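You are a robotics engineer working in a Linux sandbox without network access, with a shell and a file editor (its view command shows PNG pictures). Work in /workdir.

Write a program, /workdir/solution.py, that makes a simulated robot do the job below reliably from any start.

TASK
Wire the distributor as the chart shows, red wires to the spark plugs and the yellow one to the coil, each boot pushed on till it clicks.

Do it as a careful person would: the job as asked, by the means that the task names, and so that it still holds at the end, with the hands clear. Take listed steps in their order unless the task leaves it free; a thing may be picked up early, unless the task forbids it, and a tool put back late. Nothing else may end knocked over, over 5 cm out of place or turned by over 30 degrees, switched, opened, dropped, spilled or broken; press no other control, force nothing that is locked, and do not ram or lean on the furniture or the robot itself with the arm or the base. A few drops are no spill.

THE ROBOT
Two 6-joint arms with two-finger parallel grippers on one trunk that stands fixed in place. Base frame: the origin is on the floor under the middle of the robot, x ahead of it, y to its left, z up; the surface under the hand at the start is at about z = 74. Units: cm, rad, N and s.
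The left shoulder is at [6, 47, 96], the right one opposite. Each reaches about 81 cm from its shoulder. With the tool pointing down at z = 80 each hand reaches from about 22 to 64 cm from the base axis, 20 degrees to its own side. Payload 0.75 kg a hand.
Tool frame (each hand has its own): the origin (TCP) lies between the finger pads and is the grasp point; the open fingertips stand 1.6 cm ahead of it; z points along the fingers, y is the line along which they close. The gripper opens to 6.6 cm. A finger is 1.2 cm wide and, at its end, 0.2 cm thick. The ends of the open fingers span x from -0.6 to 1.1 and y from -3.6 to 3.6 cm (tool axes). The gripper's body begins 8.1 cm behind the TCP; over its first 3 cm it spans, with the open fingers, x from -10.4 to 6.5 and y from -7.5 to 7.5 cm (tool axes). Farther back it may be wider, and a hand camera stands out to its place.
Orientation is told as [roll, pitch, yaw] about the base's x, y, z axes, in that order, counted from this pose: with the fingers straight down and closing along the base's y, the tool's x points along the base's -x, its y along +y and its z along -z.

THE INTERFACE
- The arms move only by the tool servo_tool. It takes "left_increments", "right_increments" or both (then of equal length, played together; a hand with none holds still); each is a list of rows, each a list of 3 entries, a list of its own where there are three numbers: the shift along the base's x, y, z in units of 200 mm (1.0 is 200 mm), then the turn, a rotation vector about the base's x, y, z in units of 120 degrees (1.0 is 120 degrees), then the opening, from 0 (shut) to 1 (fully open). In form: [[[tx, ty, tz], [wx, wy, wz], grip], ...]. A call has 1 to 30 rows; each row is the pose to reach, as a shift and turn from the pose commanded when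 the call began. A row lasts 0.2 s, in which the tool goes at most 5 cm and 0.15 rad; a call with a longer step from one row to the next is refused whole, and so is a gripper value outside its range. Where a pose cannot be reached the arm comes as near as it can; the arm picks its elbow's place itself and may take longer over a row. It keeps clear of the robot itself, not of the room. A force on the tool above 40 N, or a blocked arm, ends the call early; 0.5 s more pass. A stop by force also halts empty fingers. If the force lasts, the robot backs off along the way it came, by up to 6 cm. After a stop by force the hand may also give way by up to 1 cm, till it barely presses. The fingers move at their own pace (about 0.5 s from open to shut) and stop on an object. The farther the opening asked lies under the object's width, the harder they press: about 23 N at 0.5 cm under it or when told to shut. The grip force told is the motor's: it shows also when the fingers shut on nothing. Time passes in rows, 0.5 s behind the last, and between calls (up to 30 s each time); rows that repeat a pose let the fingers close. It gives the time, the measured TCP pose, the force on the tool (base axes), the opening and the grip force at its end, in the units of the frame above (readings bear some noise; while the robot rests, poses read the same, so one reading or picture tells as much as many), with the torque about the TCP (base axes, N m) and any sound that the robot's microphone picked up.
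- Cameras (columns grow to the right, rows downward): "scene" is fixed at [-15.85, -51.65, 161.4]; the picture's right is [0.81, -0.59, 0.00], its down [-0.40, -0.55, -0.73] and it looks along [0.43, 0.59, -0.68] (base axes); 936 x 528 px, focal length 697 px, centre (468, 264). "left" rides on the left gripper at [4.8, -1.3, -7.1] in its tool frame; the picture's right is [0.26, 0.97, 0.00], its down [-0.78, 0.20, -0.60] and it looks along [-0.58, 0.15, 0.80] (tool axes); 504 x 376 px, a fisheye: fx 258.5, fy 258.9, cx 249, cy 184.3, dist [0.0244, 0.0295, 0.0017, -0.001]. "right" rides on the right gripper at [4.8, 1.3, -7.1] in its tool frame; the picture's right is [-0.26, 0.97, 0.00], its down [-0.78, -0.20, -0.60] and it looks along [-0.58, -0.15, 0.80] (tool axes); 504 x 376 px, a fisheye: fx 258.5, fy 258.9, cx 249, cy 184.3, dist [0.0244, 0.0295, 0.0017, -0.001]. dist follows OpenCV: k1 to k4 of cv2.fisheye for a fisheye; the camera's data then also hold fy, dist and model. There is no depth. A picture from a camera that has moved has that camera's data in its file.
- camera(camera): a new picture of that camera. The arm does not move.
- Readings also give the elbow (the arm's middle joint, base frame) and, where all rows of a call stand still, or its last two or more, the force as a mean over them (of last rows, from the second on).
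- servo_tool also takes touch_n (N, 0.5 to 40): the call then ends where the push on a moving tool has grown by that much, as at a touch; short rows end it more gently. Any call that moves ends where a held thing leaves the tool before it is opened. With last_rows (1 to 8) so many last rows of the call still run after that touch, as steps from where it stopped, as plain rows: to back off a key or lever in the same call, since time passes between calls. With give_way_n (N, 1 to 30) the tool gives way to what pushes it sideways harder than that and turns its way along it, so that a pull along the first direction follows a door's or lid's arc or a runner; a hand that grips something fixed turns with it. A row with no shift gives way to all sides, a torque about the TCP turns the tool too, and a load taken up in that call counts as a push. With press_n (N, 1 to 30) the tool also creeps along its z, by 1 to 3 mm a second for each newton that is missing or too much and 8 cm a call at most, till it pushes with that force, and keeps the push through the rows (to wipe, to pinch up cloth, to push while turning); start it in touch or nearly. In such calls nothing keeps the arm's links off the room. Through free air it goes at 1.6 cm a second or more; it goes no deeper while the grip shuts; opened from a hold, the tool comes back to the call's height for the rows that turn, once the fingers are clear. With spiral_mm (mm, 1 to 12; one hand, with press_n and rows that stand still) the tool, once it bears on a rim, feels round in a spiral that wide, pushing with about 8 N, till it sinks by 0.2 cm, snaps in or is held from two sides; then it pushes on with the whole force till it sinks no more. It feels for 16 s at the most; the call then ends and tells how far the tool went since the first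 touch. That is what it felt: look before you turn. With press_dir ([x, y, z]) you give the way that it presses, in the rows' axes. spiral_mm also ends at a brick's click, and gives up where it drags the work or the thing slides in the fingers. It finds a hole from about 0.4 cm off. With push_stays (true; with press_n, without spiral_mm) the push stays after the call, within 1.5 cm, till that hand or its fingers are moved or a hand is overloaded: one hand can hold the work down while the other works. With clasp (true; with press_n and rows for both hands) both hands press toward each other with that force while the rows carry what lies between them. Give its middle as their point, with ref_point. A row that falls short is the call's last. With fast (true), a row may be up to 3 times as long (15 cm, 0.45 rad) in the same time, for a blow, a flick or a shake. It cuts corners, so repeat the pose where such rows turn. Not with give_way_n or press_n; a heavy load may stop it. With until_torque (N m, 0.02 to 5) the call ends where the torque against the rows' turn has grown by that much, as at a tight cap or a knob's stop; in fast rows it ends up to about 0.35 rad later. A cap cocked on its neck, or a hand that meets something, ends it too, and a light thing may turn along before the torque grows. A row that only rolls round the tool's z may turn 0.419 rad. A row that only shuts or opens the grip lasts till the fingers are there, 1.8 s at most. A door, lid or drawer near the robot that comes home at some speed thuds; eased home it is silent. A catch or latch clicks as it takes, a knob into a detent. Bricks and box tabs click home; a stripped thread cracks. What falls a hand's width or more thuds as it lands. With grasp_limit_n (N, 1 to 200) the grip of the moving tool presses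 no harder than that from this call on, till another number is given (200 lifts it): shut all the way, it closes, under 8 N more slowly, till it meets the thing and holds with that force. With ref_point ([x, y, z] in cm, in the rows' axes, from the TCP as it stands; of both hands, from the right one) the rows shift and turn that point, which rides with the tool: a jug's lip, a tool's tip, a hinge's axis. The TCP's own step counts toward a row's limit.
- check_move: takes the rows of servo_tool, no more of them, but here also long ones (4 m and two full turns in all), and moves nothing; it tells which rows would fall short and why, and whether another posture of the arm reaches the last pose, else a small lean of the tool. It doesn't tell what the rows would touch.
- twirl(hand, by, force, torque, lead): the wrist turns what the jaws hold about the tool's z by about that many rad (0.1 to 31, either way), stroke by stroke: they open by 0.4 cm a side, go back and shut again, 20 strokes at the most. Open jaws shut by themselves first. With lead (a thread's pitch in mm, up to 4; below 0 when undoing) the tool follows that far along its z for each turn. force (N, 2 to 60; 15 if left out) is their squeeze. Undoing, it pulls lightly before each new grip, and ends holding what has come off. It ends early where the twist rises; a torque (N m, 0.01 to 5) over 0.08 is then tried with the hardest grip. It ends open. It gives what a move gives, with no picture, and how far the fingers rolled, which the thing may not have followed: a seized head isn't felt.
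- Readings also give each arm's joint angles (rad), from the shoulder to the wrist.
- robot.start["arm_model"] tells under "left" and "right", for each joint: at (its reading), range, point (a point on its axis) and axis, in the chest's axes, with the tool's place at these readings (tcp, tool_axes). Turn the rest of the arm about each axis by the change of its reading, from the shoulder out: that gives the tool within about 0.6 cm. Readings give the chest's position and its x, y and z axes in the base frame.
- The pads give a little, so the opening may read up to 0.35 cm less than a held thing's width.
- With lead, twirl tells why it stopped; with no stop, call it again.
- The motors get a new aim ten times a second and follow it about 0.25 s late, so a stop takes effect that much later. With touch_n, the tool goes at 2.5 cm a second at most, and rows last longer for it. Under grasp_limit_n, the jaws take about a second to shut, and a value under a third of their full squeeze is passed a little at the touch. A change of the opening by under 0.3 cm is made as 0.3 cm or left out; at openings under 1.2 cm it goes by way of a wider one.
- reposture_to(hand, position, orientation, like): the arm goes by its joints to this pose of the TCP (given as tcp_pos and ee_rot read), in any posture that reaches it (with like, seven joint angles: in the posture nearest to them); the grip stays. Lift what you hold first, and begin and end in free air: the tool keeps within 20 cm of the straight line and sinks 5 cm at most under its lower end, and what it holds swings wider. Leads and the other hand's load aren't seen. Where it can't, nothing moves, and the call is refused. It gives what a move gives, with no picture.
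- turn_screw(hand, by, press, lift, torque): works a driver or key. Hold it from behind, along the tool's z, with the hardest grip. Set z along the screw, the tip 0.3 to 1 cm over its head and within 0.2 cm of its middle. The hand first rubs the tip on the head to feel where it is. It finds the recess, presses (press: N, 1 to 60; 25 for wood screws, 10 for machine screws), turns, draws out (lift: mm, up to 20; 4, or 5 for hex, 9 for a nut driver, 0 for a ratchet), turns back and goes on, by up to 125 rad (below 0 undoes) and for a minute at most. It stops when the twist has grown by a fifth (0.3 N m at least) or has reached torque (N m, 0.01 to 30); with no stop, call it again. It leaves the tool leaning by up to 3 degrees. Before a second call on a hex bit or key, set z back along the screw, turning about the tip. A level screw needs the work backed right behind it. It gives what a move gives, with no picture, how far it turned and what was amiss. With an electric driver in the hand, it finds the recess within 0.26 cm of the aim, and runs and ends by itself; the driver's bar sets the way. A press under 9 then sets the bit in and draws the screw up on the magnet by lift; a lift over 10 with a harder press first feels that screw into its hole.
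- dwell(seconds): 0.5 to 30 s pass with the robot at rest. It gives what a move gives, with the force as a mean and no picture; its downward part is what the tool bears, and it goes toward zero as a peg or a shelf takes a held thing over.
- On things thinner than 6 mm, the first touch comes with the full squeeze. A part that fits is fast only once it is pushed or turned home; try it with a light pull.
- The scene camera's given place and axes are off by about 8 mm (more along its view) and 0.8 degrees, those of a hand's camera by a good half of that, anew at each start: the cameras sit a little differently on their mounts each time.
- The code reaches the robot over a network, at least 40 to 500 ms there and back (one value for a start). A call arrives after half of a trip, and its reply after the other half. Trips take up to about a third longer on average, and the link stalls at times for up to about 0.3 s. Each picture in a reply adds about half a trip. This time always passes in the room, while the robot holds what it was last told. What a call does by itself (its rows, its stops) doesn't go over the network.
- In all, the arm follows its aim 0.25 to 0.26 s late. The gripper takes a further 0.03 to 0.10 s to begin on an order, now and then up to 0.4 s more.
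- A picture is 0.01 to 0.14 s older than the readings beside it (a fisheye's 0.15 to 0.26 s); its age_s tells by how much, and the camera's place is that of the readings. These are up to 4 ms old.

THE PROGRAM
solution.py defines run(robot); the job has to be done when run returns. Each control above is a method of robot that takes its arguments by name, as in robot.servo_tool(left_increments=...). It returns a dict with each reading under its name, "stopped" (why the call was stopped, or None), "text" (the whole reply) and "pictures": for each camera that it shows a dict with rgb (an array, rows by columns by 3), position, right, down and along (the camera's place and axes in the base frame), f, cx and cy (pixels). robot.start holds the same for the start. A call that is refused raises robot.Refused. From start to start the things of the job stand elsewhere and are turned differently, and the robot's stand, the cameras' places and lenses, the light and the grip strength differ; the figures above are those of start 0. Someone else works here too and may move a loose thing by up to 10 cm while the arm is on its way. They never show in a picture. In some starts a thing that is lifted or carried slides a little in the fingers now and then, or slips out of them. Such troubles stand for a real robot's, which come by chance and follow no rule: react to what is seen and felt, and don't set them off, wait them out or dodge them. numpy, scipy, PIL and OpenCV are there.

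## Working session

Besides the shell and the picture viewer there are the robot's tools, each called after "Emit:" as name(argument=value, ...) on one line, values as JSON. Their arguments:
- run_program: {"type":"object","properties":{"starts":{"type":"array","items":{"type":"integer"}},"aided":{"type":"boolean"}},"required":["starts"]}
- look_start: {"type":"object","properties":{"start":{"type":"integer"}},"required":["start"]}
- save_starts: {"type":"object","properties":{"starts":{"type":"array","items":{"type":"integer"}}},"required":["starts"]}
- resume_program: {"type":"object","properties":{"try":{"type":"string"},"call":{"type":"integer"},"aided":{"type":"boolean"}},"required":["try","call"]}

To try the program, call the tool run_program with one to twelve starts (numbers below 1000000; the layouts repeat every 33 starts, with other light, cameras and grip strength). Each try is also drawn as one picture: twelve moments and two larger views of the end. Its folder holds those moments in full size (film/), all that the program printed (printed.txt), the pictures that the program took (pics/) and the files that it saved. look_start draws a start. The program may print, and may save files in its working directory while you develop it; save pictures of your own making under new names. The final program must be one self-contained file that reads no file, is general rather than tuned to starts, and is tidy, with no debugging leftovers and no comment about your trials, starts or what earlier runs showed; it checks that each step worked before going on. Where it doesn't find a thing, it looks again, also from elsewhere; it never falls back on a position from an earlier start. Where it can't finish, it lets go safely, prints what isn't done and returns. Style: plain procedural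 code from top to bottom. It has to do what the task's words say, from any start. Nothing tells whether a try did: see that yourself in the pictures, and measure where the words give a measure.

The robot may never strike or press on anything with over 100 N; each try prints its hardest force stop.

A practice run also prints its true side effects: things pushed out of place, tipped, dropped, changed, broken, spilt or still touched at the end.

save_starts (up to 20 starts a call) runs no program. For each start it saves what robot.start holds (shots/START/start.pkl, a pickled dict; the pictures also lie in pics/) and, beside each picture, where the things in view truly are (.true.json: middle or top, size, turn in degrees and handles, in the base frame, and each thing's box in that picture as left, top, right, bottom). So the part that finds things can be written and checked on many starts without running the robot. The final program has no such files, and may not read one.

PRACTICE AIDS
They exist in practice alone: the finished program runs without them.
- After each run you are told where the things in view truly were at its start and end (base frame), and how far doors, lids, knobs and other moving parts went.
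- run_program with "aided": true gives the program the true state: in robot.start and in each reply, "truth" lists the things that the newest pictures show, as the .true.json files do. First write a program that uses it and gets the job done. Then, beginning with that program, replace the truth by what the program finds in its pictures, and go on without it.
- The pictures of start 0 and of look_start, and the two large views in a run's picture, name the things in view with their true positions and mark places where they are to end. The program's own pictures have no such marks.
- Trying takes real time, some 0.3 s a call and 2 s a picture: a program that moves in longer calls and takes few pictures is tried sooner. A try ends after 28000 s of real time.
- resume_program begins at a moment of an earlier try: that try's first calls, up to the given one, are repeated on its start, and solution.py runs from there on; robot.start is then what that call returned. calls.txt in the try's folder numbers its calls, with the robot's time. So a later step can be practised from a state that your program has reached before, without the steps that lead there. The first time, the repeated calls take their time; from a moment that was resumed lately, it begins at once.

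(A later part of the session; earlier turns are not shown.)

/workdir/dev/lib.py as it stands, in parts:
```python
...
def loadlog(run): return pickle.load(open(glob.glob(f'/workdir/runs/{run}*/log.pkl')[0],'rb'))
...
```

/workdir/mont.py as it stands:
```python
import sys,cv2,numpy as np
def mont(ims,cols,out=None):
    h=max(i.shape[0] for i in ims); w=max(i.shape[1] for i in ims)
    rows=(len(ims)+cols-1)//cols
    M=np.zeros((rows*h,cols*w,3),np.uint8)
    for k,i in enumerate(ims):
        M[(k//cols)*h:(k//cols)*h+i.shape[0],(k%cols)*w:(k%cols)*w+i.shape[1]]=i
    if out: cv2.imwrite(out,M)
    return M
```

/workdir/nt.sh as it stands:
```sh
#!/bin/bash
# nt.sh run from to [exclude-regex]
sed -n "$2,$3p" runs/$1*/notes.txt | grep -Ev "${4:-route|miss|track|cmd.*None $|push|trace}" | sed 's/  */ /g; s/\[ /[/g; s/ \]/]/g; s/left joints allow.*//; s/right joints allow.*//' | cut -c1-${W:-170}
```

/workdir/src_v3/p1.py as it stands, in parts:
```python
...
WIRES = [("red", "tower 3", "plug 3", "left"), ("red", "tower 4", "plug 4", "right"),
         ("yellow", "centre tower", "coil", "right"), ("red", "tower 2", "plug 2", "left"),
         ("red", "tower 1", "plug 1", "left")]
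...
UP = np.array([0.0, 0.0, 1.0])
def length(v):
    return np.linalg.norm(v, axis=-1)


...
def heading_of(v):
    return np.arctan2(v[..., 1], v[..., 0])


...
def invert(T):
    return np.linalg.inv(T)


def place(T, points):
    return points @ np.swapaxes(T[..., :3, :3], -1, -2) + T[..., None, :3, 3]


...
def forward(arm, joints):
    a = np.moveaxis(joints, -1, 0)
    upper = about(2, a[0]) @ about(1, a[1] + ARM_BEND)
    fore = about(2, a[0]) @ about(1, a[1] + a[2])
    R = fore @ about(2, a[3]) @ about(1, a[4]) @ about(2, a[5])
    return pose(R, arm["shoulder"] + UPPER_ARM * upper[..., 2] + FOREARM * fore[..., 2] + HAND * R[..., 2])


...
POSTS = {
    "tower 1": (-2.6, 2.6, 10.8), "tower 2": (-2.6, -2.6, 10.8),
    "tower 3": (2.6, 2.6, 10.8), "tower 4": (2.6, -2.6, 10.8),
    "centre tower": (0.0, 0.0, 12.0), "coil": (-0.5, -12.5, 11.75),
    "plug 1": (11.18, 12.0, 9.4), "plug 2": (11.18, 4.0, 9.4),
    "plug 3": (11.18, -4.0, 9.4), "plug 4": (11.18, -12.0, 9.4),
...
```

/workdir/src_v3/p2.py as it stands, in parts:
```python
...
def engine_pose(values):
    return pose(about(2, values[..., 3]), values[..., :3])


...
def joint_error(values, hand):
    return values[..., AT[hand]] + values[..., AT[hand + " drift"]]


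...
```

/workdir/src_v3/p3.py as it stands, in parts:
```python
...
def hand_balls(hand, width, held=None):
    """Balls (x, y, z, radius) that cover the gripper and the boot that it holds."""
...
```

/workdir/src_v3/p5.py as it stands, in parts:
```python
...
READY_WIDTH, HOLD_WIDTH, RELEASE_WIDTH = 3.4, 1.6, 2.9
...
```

View /workdir/tmp_f.png

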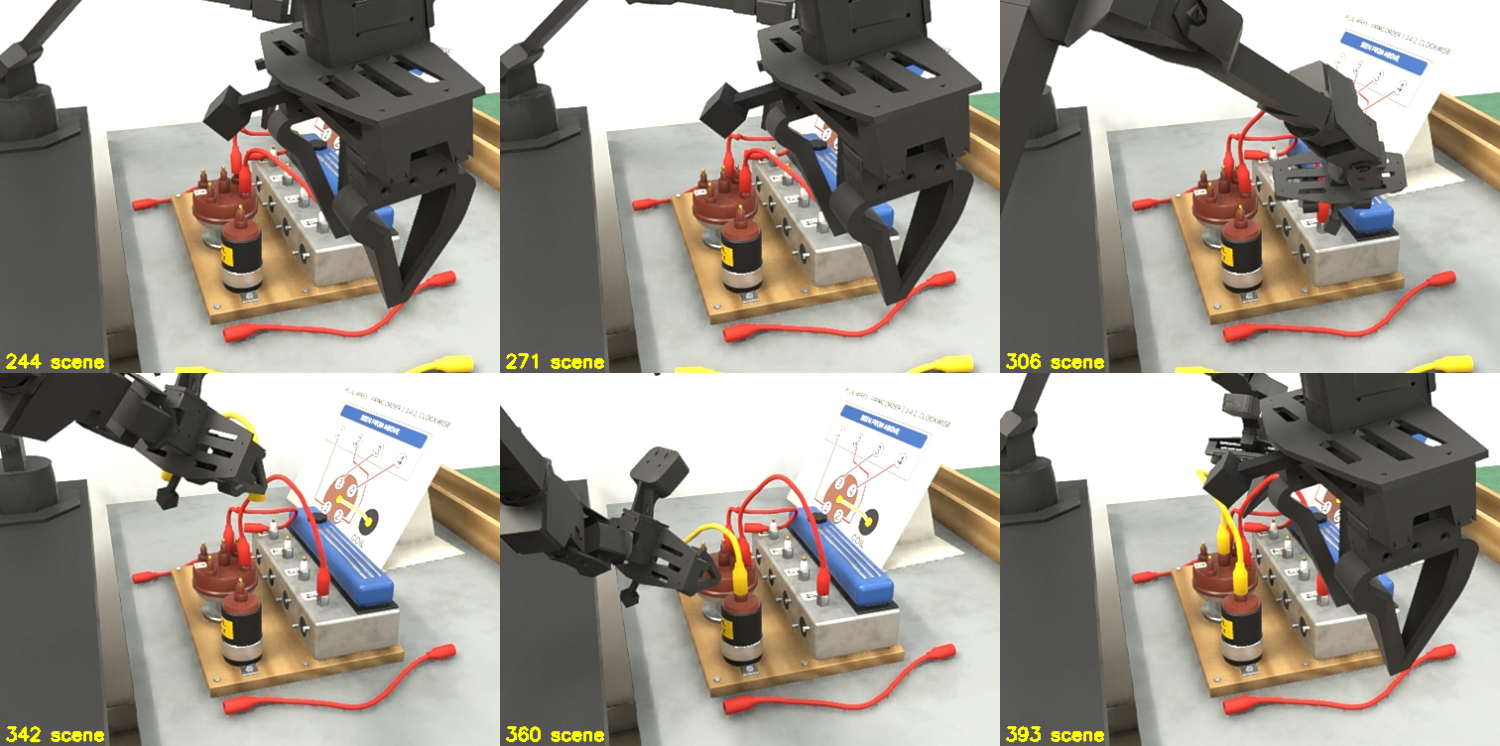

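```bash
cd /workdir/dev && cat lib.py && cat > t27.py <<'EOF'
from lib import *
def arch(a,b):
    t=np.linspace(0,np.pi,11)[:,None]; span=length((b-a)[:2]); high=14.6-0.33*span
    return a+(b-a)*(1-np.cos(t))/2+(4.2+high*np.sin(t)**0.6)*UP, 0.8+1.7*np.sin(t[:,0])**2
def press(job,tool,balls,post):
    out=[]
    P=place(invert(engine_pose(job['values']))@tool,balls[:,:3])
    for _,*ends,_ in WIRES:
        if post in ends or not all(e in job['seated'] for e in ends): continue
        pts,soft=arch(*np.array([POSTS[e] for e in ends]))
        l=length(pts[:,None,:2]-P[None,:,:2])-balls[:,3]; h=pts[:,None,2]-P[None,:,2]+balls[:,3]
        x=np.maximum(h,0)*np.clip(1-l/soft[:,None],0,1)
        out.append('%s body %.1f fing %.1f'%(ends[0][-1],x[:,:12].max(),x[:,12:].max()))
    return out
for run in sys.argv[1:]:
    L=loadlog(run); prev={}
    print(run)
    for e in L:
        new=set(e['seated'])-set(prev); prev=e['seated']
        if new and e['camera']!='scene':
            h=e['camera']; post=new.pop(); job={'values':e['values'],'seated':e['seated']}
            tool=forward({'shoulder':e['shoulder'][h]},e['joints']+joint_error(e['values'],h))
            print('  %-12s %-5s head %4.0f'%(post,h,np.degrees(heading_of(tool[:3,2]))),press(job,tool,hand_balls(h,RELEASE_WIDTH),post))
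EOF
python t27.py 019_start0 019_start2 019_start12 019_start32
```

```text
import sys,os,glob,pickle,json,time,types
import numpy as np
np.set_printoptions(precision=2,suppress=True,linewidth=190)
sys.path.insert(0,'/workdir')
from mont import mont
QUIET=[False]
def note(*a):
    if not QUIET[0]: print(*a)
def record(*a): pass
for f in sorted(glob.glob('/workdir/src/p[0-9].py')): exec(compile(open(f).read(),f,'exec'))
def loadlog(run): return pickle.load(open(glob.glob(f'/workdir/runs/{run}*/log.pkl')[0],'rb'))
def runs(run): return sorted(glob.glob(f'/workdir/runs/{run}*/log.pkl'),key=lambda f:int(f.split('start')[-1].split('/')[0].split('_')[0]))
def load(f): return pickle.load(open(f,'rb'))
def V(e): return view_of(jobof(e),e['camera'],e|{'rgb':cv2.imdecode(e['png'],1)})
def jobof(e):
    job={'values':e['values'].copy(),'doubt':e['doubt'].astype(float),'seated':e['seated'],'failed':[],'shunned':[],'lost':[]}
    for h in HANDS: job[h]={'shoulder':e['shoulder'][h],'mount':e['mount'][h],'width':e['width'][h],'joints':e.get('joints'),'seen at':e.get('joints')}
    return job
def startof(s): return pickle.load(open(f'/workdir/shots/{s}/start.pkl','rb'))
def fake(s): return new_job(types.SimpleNamespace(start=startof(s)))
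def dots(view,uv,s=2,col=(0,255,0),crop=None,g=.8,im=None):
    if im is None: im=np.uint8(255*(cv2.resize(view['rgb'][:,:,::-1],None,fx=s,fy=s,interpolation=cv2.INTER_CUBIC)/255.)**g)
    for u in uv:
        if np.abs(u).max()<5000: cv2.circle(im,(int(((u[0]+.5)*s-.5)*16),int(((u[1]+.5)*s-.5)*16)),14,col,-1,cv2.LINE_AA,4)
    return im[max(0,crop[1])*s:crop[3]*s,max(0,crop[0])*s:crop[2]*s] if crop else im
def trueboots(truth):
    T=truth['things'] if isinstance(truth,dict) else truth
    return [t for t in T if 'boot' in t['name']]
def true_near(p): return ''
CALLS=[0]
019_start0
  plug 3       left  head   62 []
  tower 3      left  head  -99 []
  tower 4      right head   22 ['3 body 0.0 fing 0.0']
  plug 4       right head   81 ['3 body 0.0 fing 0.0']
  coil         right head   21 ['3 body 0.0 fing 0.0', '4 body 0.0 fing 0.0']
  centre tower left  head  -27 ['3 body 0.0 fing 0.0', '4 body 0.0 fing 0.0']
  tower 2      left  head    8 ['3 body 0.0 fing 0.0', '4 body 0.0 fing 0.0', 'r body 0.0 fing 5.1']
  plug 2       left  head  -79 ['3 body 0.0 fing 0.0', '4 body 0.0 fing 0.0', 'r body 0.0 fing 0.0']
  tower 1      left  head   -2 ['3 body 0.0 fing 0.0', '4 body 0.0 fing 0.0', 'r body 0.0 fing 0.0', '2 body 0.0 fing 0.0']
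  plug 1       left  head  -80 ['3 body 0.0 fing 0.0', '4 body 0.0 fing 0.0', 'r body 0.0 fing 0.0', '2 body 0.0 fing 0.0']
019_start2
  tower 3      left  head -159 []
  plug 3       right head   79 []
  tower 4      left  head -150 ['3 body 7.2 fing 11.4']
  plug 4       right head   78 []
  coil         right head   30 ['4 body 0.0 fing 0.0']
  centre tower left  head -130 ['4 body 0.0 fing 0.0']
  plug 2       left  head -100 ['4 body 0.0 fing 0.0', 'r body 0.0 fing 0.0']
  tower 1      left  head   -1 ['4 body 0.0 fing 0.0', 'r body 0.0 fing 0.0']
  plug 1       left  head  -69 ['4 body 0.0 fing 0.0', 'r body 0.0 fing 0.0']
019_start12
  tower 3      left  head -149 []
  plug 3       right head   71 []
  tower 4      right head   21 ['3 body 0.0 fing 0.3']
  plug 4       right head   81 ['3 body 0.0 fing 0.0']
  centre tower right head   -8 ['3 body 0.0 fing 0.0', '4 body 0.0 fing 0.0']
  coil         right head   11 ['3 body 0.0 fing 0.0', '4 body 0.0 fing 0.0']
  tower 2      left  head   21 ['3 body 0.0 fing 0.0', '4 body 0.0 fing 0.0', 'r body 0.0 fing 7.6']
  tower 1      left  head   -0 ['3 body 0.0 fing 0.0', '4 body 0.0 fing 0.0', 'r body 0.0 fing 0.0']
  plug 1       left  head  -69 ['3 body 0.0 fing 0.0', '4 body 0.0 fing 0.0', 'r body 0.0 fing 0.0']
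019_start32
  tower 3      left  head  -30 []
  plug 3       right head   79 []
  plug 4       right head   80 ['3 body 0.0 fing 0.0']
  tower 4      right head   30 ['3 body 0.0 fing 0.0']
  centre tower right head  -16 ['3 body 0.0 fing 0.0', '4 body 0.0 fing 0.0']
  coil         right head   79 ['3 body 0.0 fing 0.0', '4 body 0.0 fing 0.0']
  tower 2      left  head   20 ['3 body 0.0 fing 0.0', '4 body 0.0 fing 0.0', 'r body 0.0 fing 7.5']
  plug 2       left  head  -70 ['3 body 0.0 fing 0.0', '4 body 0.0 fing 0.0', 'r body 0.0 fing 0.0']
  tower 1      left  head   -1 ['3 body 0.0 fing 0.0', '4 body 0.0 fing 0.0', 'r body 0.0 fing 0.0', '2 body 0.0 fing 0.0']
  plug 1       left  head  -70 ['3 body 0.0 fing 0.0', '4 body 0.0 fing 0.0', 'r body 0.0 fing 0.0', '2 body 0.0 fing 0.0']
```

```bash
cd /workdir && X="miss|track|cmd.*None $|trace|route|off |doubt [0-9][0-9][0-9]|plan.*cost [0-9][0-9][0-9]|TEXT [0-9]* $"; ./nt.sh 019_start32 348 525 "$X" | grep -v "TEXT" | tail -62; echo; ./nt.sh 019_start0 937 1078 "$X" | grep -v TEXT | tail -50
```

```text
 plan right [33.59 -19.16 70.33 0.99 -0.05 -0.14] cost 20.7 slant 55 depth 1.0 skew -14 aside 0.0 roll 290 gap 0.07
 plan right [33.59 -19.16 70.33 0.99 -0.05 -0.14] cost 29.4 slant 47 depth 1.0 skew -14 aside 0.0 roll 290 gap 0.05
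 plan right [64.09 -23.57 74.06 -1. 0.04 -0.01] cost 16.5 slant 63 depth 1.0 skew 14 aside 0.0 roll 70 gap 0.11
 again [63.67 -23.68 74.9 -1. 0.04 0.01] surprise 0.9 fit 0.96 lying 0.0 TRUE [63.2, -24.1, 74.9] y-93 t90
 plan right [63.67 -23.68 74.9 -1. 0.04 0.01] cost 16.7 slant 63 depth 1.0 skew 14 aside 0.0 roll 70 gap 0.11
 again [63.65 -23.69 75.15 -1. 0.04 0.02] surprise 0.5 fit 0.91 lying 0.6 TRUE [63.2, -24.1, 74.9] y-93 t90
 held mouth [1.59 0.17 1.33] axis [-0.89 -0.03 -0.45] fit 1.00 w 1.65 world [63.51 -23.65 75.26 -0.99 -0.17 0.] TRUE [63.0, -24.1, 75.0] y-80 t91
 seat plug 4 spin 160 cost 10.0 [0.37 0.61 1.65 1.42 1.03 -2.14] cable 7.0
 held mouth [1.6 0.17 1.28] axis [-0.9 -0.02 -0.44] fit 0.91 w 1.63 world [47.91 -11.69 89.57 -0.02 0.01 1.] TRUE [47.7, -11.9, 89.4] y168 t2
 over [-0.02 -0.07 4.01] lean [-0.01 0.01]
 held mouth [1.81 0.34 0.86] axis [-0.93 -0.05 -0.37] fit 0.74 w 1.63 world [47.83 -11.99 87.99 0.03 0.09 1.] TRUE [47.7, -11.9, 87.9] y168 t2
 over [-0.2 -0.53 2.45] lean [0.03 0.08]
 held mouth [1.78 0.28 0.94] axis [-0.93 -0.04 -0.37] fit 0.73 w 1.63 world [47.93 -11.64 88.1 -0.01 -0. 1.] TRUE [47.7, -11.6, 88.0] y168 t4
 over [0. 0.04 2.54] lean [-0.01 -0.01]
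 held mouth [1.69 0.47 0.34] axis [-0.99 -0.13 -0.04] fit 0.61 w 1.61 world [48.05 -11.52 87.6 0.09 0.33 0.94] TRUE [47.8, -11.6, 87.4] y162 t3
 over [0.1 0. 1.87] lean [-0.01 -0.01]
 held mouth [1.71 0.41 0.86] axis [-0.94 -0.07 -0.34] fit 0.58 w 1.60 world [47.85 -11.73 87.71 0.02 0.03 1.] TRUE [47.7, -11.7, 87.6] y162 t2
 over [-0.03 -0.1 2.06] lean [-0. -0.]
 held mouth [2.18 0.45 0.29] axis [-0.96 -0.04 -0.27] fit 0.58 w 1.60 world [47.9 -12.18 87.22 -0.01 0.09 1.] TRUE [47.8, -11.6, 87.4] y162 t3
 over [0.1 0.05 1.83] lean [-0.01 -0.01]
 held mouth [1.73 0.25 0.9] axis [-0.95 -0.02 -0.33] fit 0.70 w 1.60 world [47.88 -11.58 87.73 -0.02 0.05 1.] TRUE [47.7, -11.6, 87.7] y162 t3
 over [-0.06 0. 2.19] lean [-0.02 0.04]
 held mouth [1.67 0.21 1.06] axis [-0.93 -0.01 -0.36] fit 0.71 w 1.60 world [48.05 -11.54 87.42 -0.01 -0.05 1.] TRUE [47.8, -11.6, 87.3] y161 t1
 over [0.09 0.22 1.86] lean [-0.01 -0.05]
 held mouth [1.63 0.18 1.16] axis [-0.92 -0.01 -0.39] fit 0.74 w 1.60 world [48.12 -11.63 87.52 -0.02 -0.07 1.] TRUE [47.9, -11.8, 87.5] y161 t1
 over [0.19 0.17 1.98] lean [-0.01 -0.07]
 held mouth [1.71 0.24 0.93] axis [-0.94 -0.02 -0.33] fit 0.73 w 1.60 world [48.05 -11.75 87.88 0. -0. 1.] TRUE [47.8, -11.8, 87.8] y161 t0
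 over [0.09 -0.06 2.36] lean [0. -0.01]
 held mouth [1.92 0.45 0.15] axis [-0.99 -0.09 -0.06] fit 0.57 w 1.58 world [47.95 -11.84 87.27 0.06 0.27 0.96] TRUE [47.8, -11.6, 87.2] y160 t2
 over [0.08 0.05 1.77] lean [-0.01 -0.01]
 held mouth [1.69 0.24 0.93] axis [-0.95 -0.02 -0.31] fit 0.77 w 1.58 world [47.97 -11.54 87.76 -0.01 0.03 1.] TRUE [47.8, -11.6, 87.7] y159 t2
 over [0. 0.07 2.19] lean [-0. 0.03]
 held mouth [1.72 0.25 0.91] axis [-0.95 -0.02 -0.31] fit 0.67 w 1.58 world [47.99 -11.65 87.31 -0.02 -0.01 1.] TRUE [47.8, -11.7, 87.2] y160 t1
 over [0.06 0.06 1.78] lean [-0.01 -0.01]
 held mouth [1.52 0.13 1.32] axis [-0.89 0.02 -0.46] fit 0.77 w 1.58 world [47.96 -11.61 87.57 -0.06 -0.16 0.99] TRUE [47.7, -11.7, 87.5] y160 t1
 over [0.11 0.37 2.06] lean [-0.05 -0.16]
 held mouth [1.78 0.26 0.86] axis [-0.93 -0.01 -0.36] fit 0.86 w 1.58 world [47.77 -11.88 88.53 0.03 0.11 0.99] TRUE [47.6, -11.7, 88.5] y160 t10
 over [-0.25 -0.43 3.01] lean [0.04 0.11]
 held mouth [1.73 0.25 0.88] axis [-0.95 -0.01 -0.32] fit 0.79 w 1.58 world [47.94 -11.52 88.13 0.01 0.04 1.] TRUE [47.8, -11.5, 88.0] y159 t4
 over [-0.04 0.06 2.56] lean [0.01 0.04]
 held mouth [1.54 0.16 1.18] axis [-0.93 0. -0.37] fit 0.67 w 1.58 world [48.06 -11.45 87.34 -0.01 -0.06 1.] TRUE [47.8, -11.7, 87.2] y159 t1
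 over [0.04 -0.02 1.73] lean [0. -0.01]
 held mouth [1.7 0.25 0.84] axis [-0.96 -0.02 -0.28] fit 0.75 w 1.58 world [47.98 -11.69 87.74 0.01 0.04 1.] TRUE [47.8, -11.7, 87.6] y159 t1
 over [0.01 -0.12 2.2] lean [0.01 0.04]
 held mouth [1.5 0.3 0.69] axis [-0.99 -0.08 -0.09] fit 0.70 w 1.58 world [48.08 -11.38 87.52 0.05 0.18 0.98] TRUE [47.8, -11.7, 87.2] y159 t2
 over [0.02 -0.02 1.8] lean [-0. -0.01]
 seat plug 4 spin 150 cost 10.1 [0.38 0.61 1.81 1.83 1.02 -2.43] cable 9.9
 held mouth [1.58 0.14 1.24] axis [-0.91 0.01 -0.41] fit 0.88 w 1.58 world [48.03 -11.46 89.72 -0.06 -0.13 0.99] TRUE [47.8, -11.6, 89.7] y149 t1
 over [0.17 0.5 4.2] lean [-0.06 -0.13]
 held mouth [1.56 0.14 1.26] axis [-0.91 0.01 -0.42] fit 0.91 w 1.58 world [47.97 -11.72 88.02 -0. -0.01 1.] TRUE [47.7, -11.9, 87.9] y149 t7
 over [0.01 -0.01 2.52] lean [-0. -0.01]
 held mouth [1.57 0.13 1.28] axis [-0.91 0.01 -0.42] fit 0.90 w 1.58 world [48.02 -11.69 86.67 -0.01 0. 1.] TRUE [47.8, -11.9, 86.6] y149 t8
 over [0.04 -0. 1.16] lean [-0.01 0.]
 push [-0.01 0. -0.17] [-7.8, -2.8, 8.6] TRUE [47.8, -11.8, 86.1] y149 t8
 push [0.01 -0.01 -0.27] [-11.8, -5.1, 11.7] TRUE [47.8, -11.8, 86.0] y149 t8
 push [0.01 -0.02 -0.35] [-3.8, -3.5, 14.5] TRUE [47.8, -11.8, 86.0] y149 t8
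 push [0.02 -0.02 -0.39] [-4.5, -4.2, 17.6] TRUE [47.8, -11.8, 85.9] y149 t8
 push [0.01 -0.03 -0.47] [-5.8, -3.2, 19.9] TRUE [47.8, -11.8, 85.8] y149 t8
 cmd right 1 t 329.5 F [-3.8, -2.7, 20.3] w 1.58 None snap
 push [0.01 -0.07 -0.71] [-3.8, -2.7, 20.3] TRUE [47.8, -11.8, 85.6] y149 t8
 held mouth [1.53 0.13 1.31] axis [-0.91 0.02 -0.42] fit 0.89 w 1.58 world [48.06 -11.58 85.66 0. -0.01 1.] TRUE [47.8, -11.8, 85.6] y149 t8
=== result plug 4 True 

 plan left [49.69 52.43 76. -0.98 -0.11 0.16] cost 31.6 slant 47 depth 1.0 skew -14 aside 0.0 roll 290 gap 0.09
 option [20.57 49.58 74.94 0.99 0.12 0.09] doubt 3.4 fit 0.98 bow [-0.09 0.96 -0.32] TRUE [21.3, 49.6, 74.9] y-85 t90
 plan left [20.57 49.58 74.94 0.99 0.12 0.09] cost 7.7 slant 55 depth 1.0 skew 0 aside 0.0 roll 70 gap 0.09
 plan left [20.57 49.58 74.94 0.99 0.12 0.09] cost 24.0 slant 55 depth 1.0 skew 0 aside 0.0 roll 70 gap 0.09
 option [50.5 52.5 74.48 -0.99 -0.07 0.1] doubt 3.7 fit 0.98 bow [-0.1 0.95 -0.32] TRUE [51.0, 52.2, 74.9] y-85 t90
 plan left [50.5 52.5 74.48 -0.99 -0.07 0.1] cost 32.7 slant 47 depth 1.0 skew -14 aside 0.0 roll 290 gap 0.08
 plan left [50.5 52.5 74.48 -0.99 -0.07 0.1] cost 32.7 slant 47 depth 1.0 skew -14 aside 0.0 roll 290 gap 0.08
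 plan left [20.57 49.58 74.94 0.99 0.12 0.09] cost 7.7 slant 55 depth 1.0 skew 0 aside 0.0 roll 70 gap 0.09
 again [20.75 49.63 75.17 0.98 0.09 0.07] surprise 0.4 fit 0.94 lying 0.9 TRUE [21.3, 49.6, 74.9] y-85 t90
 plan left [20.75 49.63 75.17 0.98 0.09 0.07] cost 7.8 slant 55 depth 1.0 skew 0 aside 0.0 roll 70 gap 0.09
 again [20.72 49.65 75.11 0.99 0.09 0.06] surprise 0.2 fit 0.90 lying 0.8 TRUE [21.3, 49.6, 74.9] y-85 t90
 held mouth [1.31 -0.03 1.77] axis [-0.82 0.03 -0.57] fit 0.96 w 1.67 world [20.7 49.62 75.07 0.99 0.13 0.01] TRUE [21.3, 49.5, 75.0] y-84 t90
 seat tower 1 spin 70 cost 4.7 [-1.4 0.15 2.26 1.25 1.01 -2.23] cable 3.2
 held mouth [1.32 -0.03 1.75] axis [-0.83 0.03 -0.56] fit 0.80 w 1.67 world [28.75 17.84 91.02 0.02 -0. 1.] TRUE [29.0, 17.6, 90.9] y-96 t1
 over [-0.02 0.1 4.07] lean [0.02 0.]
 held mouth [1.35 -0.03 1.74] axis [-0.82 0.03 -0.57] fit 0.73 w 1.67 world [28.73 17.58 89.46 -0. -0. 1.] TRUE [29.0, 17.4, 89.4] y-97 t1
 over [-0.03 -0.2 2.51] lean [-0. -0.]
 held mouth [1.58 -0.17 1.28] axis [-0.87 0.05 -0.49] fit 0.69 w 1.67 world [28.4 17.63 89.5 0.09 0.02 1.] TRUE [29.0, 17.5, 89.3] y-97 t1
 over [-0.01 -0.03 2.48] lean [-0. -0.]
 held mouth [1.71 -0.23 1.05] axis [-0.91 0.07 -0.41] fit 0.86 w 1.67 world [28.32 17.67 88.22 0.18 0.04 0.98] TRUE [29.0, 17.6, 88.1] y-97 t1
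 over [-0.78 -0.18 1.3] lean [0.18 0.04]
 seat tower 1 spin 100 cost 25.9 [-1.41 0.46 1.9 1.03 1.5 -2.35] cable 9.6
 held mouth [1.35 -0.03 1.69] axis [-0.83 0.03 -0.55] fit 0.94 w 1.67 world [29.07 18.17 91.2 -0.12 -0.12 0.99] TRUE [29.3, 18.0, 91.1] y-67 t10
 over [0.6 0.57 4.26] lean [-0.12 -0.11]
 seat tower 1 spin 70 cost 5.4 [-1.41 0.16 2.28 1.29 1.01 -2.27] cable 3.2
 held mouth [1.3 -0.01 1.79] axis [-0.82 0.02 -0.57] fit 0.93 w 1.67 world [28.8 17.64 91.17 -0.03 -0.01 1.] TRUE [29.0, 17.4, 91.1] y-97 t1
 over [0.11 -0.12 4.23] lean [-0.03 -0.]
 held mouth [1.52 -0.13 1.4] axis [-0.88 0.05 -0.48] fit 0.74 w 1.67 world [28.5 17.71 89.58 0.11 0.03 0.99] TRUE [29.0, 17.6, 89.4] y-97 t1
 over [-0.46 -0.12 2.66] lean [0.11 0.03]
 held mouth [1.81 -0.33 0.55] axis [-0.97 0.11 -0.22] fit 0.73 w 1.67 world [28.43 17.87 89.36 0.27 0.06 0.96] TRUE [29.2, 17.8, 89.2] y-97 t5
 over [-0.86 -0.04 2.49] lean [0.27 0.06]
 seat tower 1 spin 310 cost 28.5 [-0.38 0.45 2.14 -1.31 1.43 2.7] cable 25.0
 held mouth [1.36 -0.05 1.7] axis [-0.84 0.04 -0.55] fit 0.80 w 1.67 world [28.47 17.22 91.23 0.12 0.34 0.93] TRUE [28.7, 17.0, 91.1] y143 t22
 over [-0.42 -1.18 4.37] lean [0.13 0.33]
 seat tower 1 spin 70 cost 7.2 [-1.41 0.14 2.31 1.34 0.98 -2.26] cable 3.2
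 held mouth [1.32 -0. 1.82] axis [-0.82 0.02 -0.58] fit 0.92 w 1.67 world [28.68 17.63 91.26 -0.04 -0.03 1.] TRUE [28.9, 17.4, 91.2] y-101 t2
 over [0.04 -0.08 4.31] lean [-0.04 -0.02]
 held mouth [1.35 -0.01 1.8] axis [-0.8 0.01 -0.6] fit 0.80 w 1.67 world [28.68 17.78 89.41 -0.02 -0. 1.] TRUE [29.0, 17.6, 89.3] y-100 t2
 over [-0.02 -0.01 2.5] lean [-0.03 -0.]
 held mouth [1.39 -0.03 1.69] axis [-0.85 0.03 -0.53] fit 0.93 w 1.67 world [28.78 17.88 88.08 0.08 0. 1.] TRUE [29.0, 17.7, 88.0] y-100 t3
 over [-0.13 0.12 1.13] lean [0.08 0.01]
 push [0. 0.01 -0.08] [-6.7, 2.2, 13.9] TRUE [28.9, 17.6, 87.4] y-101 t1
 push [0. 0.02 -0.11] [-4.8, 4.3, 13.8] TRUE [28.9, 17.6, 87.4] y-101 t1
 push [-0.03 -0. -0.16] [-5.1, -0.2, 14.5] TRUE [28.9, 17.6, 87.4] y-101 t1
 push [-0.03 0.01 -0.18] [-2.9, -0.3, 15.1] TRUE [28.9, 17.5, 87.3] y-102 t2
 push [-0.06 0.01 -0.4] [-1.3, -3.8, 13.8] TRUE [28.9, 17.6, 87.1] y-102 t2
 cmd left 1 t 660.7 F [-0.1, -0.7, 12.7] w 1.67 None snap
 push [-0.03 0.02 -0.59] [-0.1, -0.7, 12.7] TRUE [28.9, 17.6, 86.9] y-102 t2
 held mouth [1.37 0. 1.73] axis [-0.84 0.01 -0.55] fit 0.94 w 1.67 world [28.62 17.74 87.01 -0.02 -0.04 1.] TRUE [28.9, 17.5, 86.9] y-102 t2
=== result tower 1 True 
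```

```bash
cd /workdir/dev && cat > t28.py <<'EOF'
# crops of hand pictures between two calls, enlarged
from lib import *
L=loadlog(sys.argv[1]); a,b=int(sys.argv[2]),int(sys.argv[3]); step=int(sys.argv[4])
E=[e for e in L if a<=e['call']<=b and e['camera']!='scene'][::step][:10]
ims=[]
for e in E:
    im=cv2.imdecode(e['png'],1)[:,:,::-1][40:330,150:350].copy(); im=cv2.resize(im,None,fx=1.5,fy=1.5,interpolation=cv2.INTER_CUBIC)
    cv2.putText(im,'%d'%e['call'],(5,20),0,.6,(0,255,255),2); ims.append(im)
while len(ims)%5: ims.append(0*ims[0])
cv2.imwrite(sys.argv[5],np.vstack([np.hstack(ims[k:k+5]) for k in range(0,len(ims),5)]))
EOF
python t28.py 019_start32 111 170 5 /tmp/a.png; python t28.py 019_start0 313 335 2 /tmp/b.png; python -c "
import cv2,numpy as np
a,b=cv2.imread('/tmp/a.png'),cv2.imread('/tmp/b.png'); cv2.imwrite('/workdir/tmp_f.png',np.vstack([a[:435],b[:435]]))"
```

```text
(no output)
```

View /workdir/tmp_f.png

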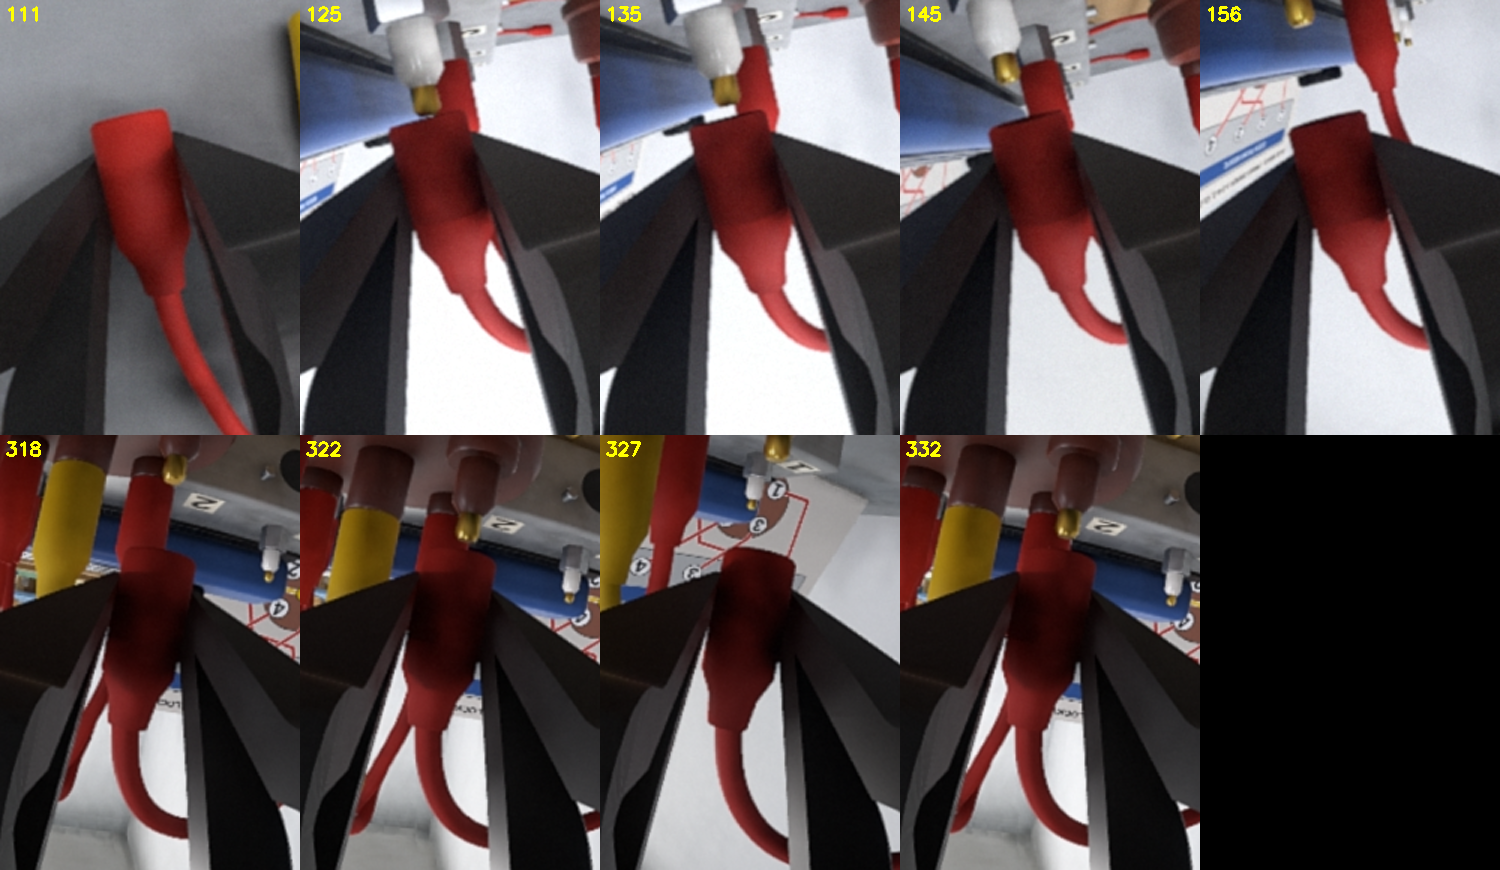

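```bash
cd /workdir && X="miss|track|cmd.*None $|trace|route|off |plan.*cost [0-9][0-9][0-9]|TEXT [0-9]* $"; ./nt.sh 019_start32 936 980 "$X"; ./nt.sh 019_start32 1187 1209 "$X";  ./nt.sh 019_start32 1084 1185 "$X|option|push" | tail -32; echo; ./nt.sh 019_start2 1439 1493 "$X"
```

```text
=== step ['plug 2'] call 304
 option [33.44 20.58 79.35 -0. -1. 0.1] doubt 100.0 fit 0.86 bow [1.07 -0.01 -0.32] TRUE [33.4, 21.3, 80.4] y80 t29
=== check 0 {'tower 3': 1.0, 'plug 3': 1.0, 'tower 4': 0.5, 'plug 4': 1.0, 'coil': 1.0, 'centre tower': 0.83, 'tower 2': 1.0}
=== step ['plug 1'] call 398
 option [40.76 24.59 78.58 -0.33 -0.93 0.14] doubt 101.3 fit 0.93 bow [1.01 -0.37 -0.32] TRUE [41.2, 25.5, 80.1] y53 t28
 option [34.67 6.93 98.73 0.1 -0.07 0.99] doubt 5.3 fit 0.75 bow [-0. -0. -1.] TRUE [34.0, 2.6, 86.9] y-87 t3
 plan left [34.67 6.93 98.73 0.1 -0.07 0.99] cost 1.8 slant 47 depth 0.3 skew 0 aside 0.0 roll 330 gap 6.15
 plan right [34.67 6.93 98.73 0.1 -0.07 0.99] cost 52.6 slant 47 depth 0.3 skew 0 aside 0.0 roll 210 gap 5.13
 option [41.33 25.68 79.95 0.75 -0.66 -0.06] doubt 103.5 fit 0.82 bow [-0.73 -0.76 -0.32] TRUE [41.2, 25.5, 80.1] y53 t28
 plan left [34.67 6.93 98.73 0.1 -0.07 0.99] cost 1.8 slant 47 depth 0.3 skew 0 aside 0.0 roll 330 gap 6.15
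 moved? [(array([29.27, 12.67, 98.53, 0.38, -0.33, 0.94]), 278), (array([29.56, 12.75, 99.17, -0.05, -0.33, 0.77]), 183), (array([41.03, -2.58, 95.71, -1.46, 1.39, 0.29])
=== step ['plug 1'] call 405
=== step ['tower 1', 'plug 1'] call 353
 plan left [35.43 43.58 75.85 0.88 -0.25 0.41] cost 6.2 slant 47 depth 1.0 skew 0 aside 0.0 roll 70 gap 0.11
 plan left [35.43 43.58 75.85 0.88 -0.25 0.41] cost 22.9 slant 47 depth 1.0 skew 0 aside 0.0 roll 70 gap 0.11
 plan left [35.43 43.58 75.85 0.88 -0.25 0.41] cost 6.2 slant 47 depth 1.0 skew 0 aside 0.0 roll 70 gap 0.11
 again [35.41 43.46 75.24 0.93 -0.33 0.04] surprise 5.0 fit 0.96 lying 0.8 TRUE [35.5, 43.4, 74.9] y-110 t90
 plan left [35.41 43.46 75.24 0.93 -0.33 0.04] cost 6.0 slant 47 depth 1.0 skew 0 aside 0.0 roll 70 gap 0.11
 again [35.43 43.44 75.42 0.93 -0.34 0.07] surprise 0.4 fit 0.99 lying 2.8 TRUE [35.5, 43.4, 74.9] y-110 t90
 again [35.45 43.43 75.4 0.94 -0.35 0.06] surprise 0.1 fit 0.95 lying 2.8 TRUE [35.5, 43.4, 74.9] y-110 t90
 again [35.44 43.44 75.44 0.93 -0.35 0.08] surprise 0.2 fit 0.93 lying 3.5 TRUE [35.5, 43.4, 74.9] y-110 t90
 held mouth [1.16 0.06 1.93] axis [-0.73 -0. -0.69] fit 0.89 w 1.67 world [35.48 43.5 75.3 0.94 -0.35 0.01] TRUE [35.5, 43.4, 75.0] y-111 t91
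 seat tower 1 spin 70 cost 3.5 [-1.31 0.52 1.55 1. 1.05 -1.86] cable 2.8
 held mouth [1.3 0.04 1.73] axis [-0.78 0. -0.62] fit 0.68 w 1.67 world [34.03 2.62 91.37 0.09 0.01 1.] TRUE [33.9, 2.4, 91.2] y-86 t2
 over [-0.28 -0.18 4.44] lean [0.09 0.01]
 held mouth [1.44 -0.04 1.56] axis [-0.84 0.03 -0.54] fit 0.71 w 1.67 world [34.13 2.76 89.57 0.1 0.04 0.99] TRUE [33.9, 2.6, 89.4] y-86 t3
 over [-0.23 -0.05 2.59] lean [0.1 0.03]
 seat tower 1 spin 70 cost 2.9 [-1.36 0.57 1.59 1.23 1.12 -2.04] cable 2.8
 held mouth [1.22 0.04 1.87] axis [-0.76 0.01 -0.65] fit 0.70 w 1.67 world [34.24 2.85 90.86 -0.14 -0.03 0.99] TRUE [34.0, 2.6, 90.8] y-86 t9
 over [0.38 0.15 3.86] lean [-0.14 -0.03]
 held mouth [1.31 -0.02 1.75] axis [-0.79 0.02 -0.61] fit 0.69 w 1.67 world [34.07 2.73 89.49 0.05 0.02 1.] TRUE [33.9, 2.6, 89.4] y-86 t1
 over [-0.03 0.02 2.52] lean [-0. 0.]
 held mouth [1.16 0.06 1.93] axis [-0.71 -0.01 -0.71] fit 0.87 w 1.67 world [34.06 2.7 88.38 -0.08 -0.01 1.] TRUE [33.9, 2.5, 88.2] y-87 t1
 over [0.06 -0.04 1.42] lean [-0.08 -0.01]
 TEXT 393 
 cmd left 1 t 706.4 F [-1.4, 3.6, 17.1] w 1.67 None snap
 held mouth [1.18 0.05 1.89] axis [-0.73 -0. -0.68] fit 0.83 w 1.67 world [34.21 2.77 87.07 0.04 0. 1.] TRUE [34.0, 2.6, 86.9] y-87 t4
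=== result tower 1 True 

=== step ['tower 2'] call 432
 option [34.3 -11.77 73.76 1. 0.08 0.01] doubt 118.5 fit 0.97 bow [0.08 -1. -0.32] TRUE [33.5, -11.2, 74.9] y-86 t90
 option [33.43 -11.44 74.59 1. 0.08 -0.] doubt 115.9 fit 0.98 bow [0.08 -1. -0.32] TRUE [33.5, -11.2, 74.9] y-86 t90
 option [62.97 -9.25 75.1 -0.99 -0.11 0.04] doubt 114.9 fit 0.97 bow [0.09 -0.98 -0.32] TRUE [63.2, -8.7, 74.9] y-85 t90
 option [26.07 27.12 74.43 0.99 0.1 -0.03] doubt 115.0 fit 0.98 bow [-0.1 0.98 -0.32] TRUE [25.7, 27.6, 74.9] y-84 t90
 option [62.93 -9.81 75.85 -0.92 -0.27 0.3] doubt 113.7 fit 0.89 bow [0.07 -0.9 -0.32] TRUE [63.2, -8.7, 74.9] y-85 t90
 option [55. 30.2 75.49 -0.98 0.03 0.19] doubt 114.3 fit 0.95 bow [-0.1 0.9 -0.32] TRUE [55.3, 30.3, 74.9] y-85 t90
 option [25.46 26.47 74.25 0.95 0.24 0.19] doubt 116.0 fit 0.95 bow [-0.1 0.9 -0.32] TRUE [25.7, 27.6, 74.9] y-84 t90
 option [55.22 29.97 75.18 -0.98 0.03 0.2] doubt 115.1 fit 0.96 bow [-0.11 0.89 -0.32] TRUE [55.3, 30.3, 74.9] y-85 t90
 option [25.47 26.48 74.28 0.95 0.24 0.18] doubt 115.9 fit 0.95 bow [-0.11 0.91 -0.32] TRUE [25.7, 27.6, 74.9] y-84 t90
=== check 0 {'plug 4': 1.0, 'tower 4': 0.88, 'coil': 1.0, 'centre tower': 1.0, 'plug 2': 1.0}
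```

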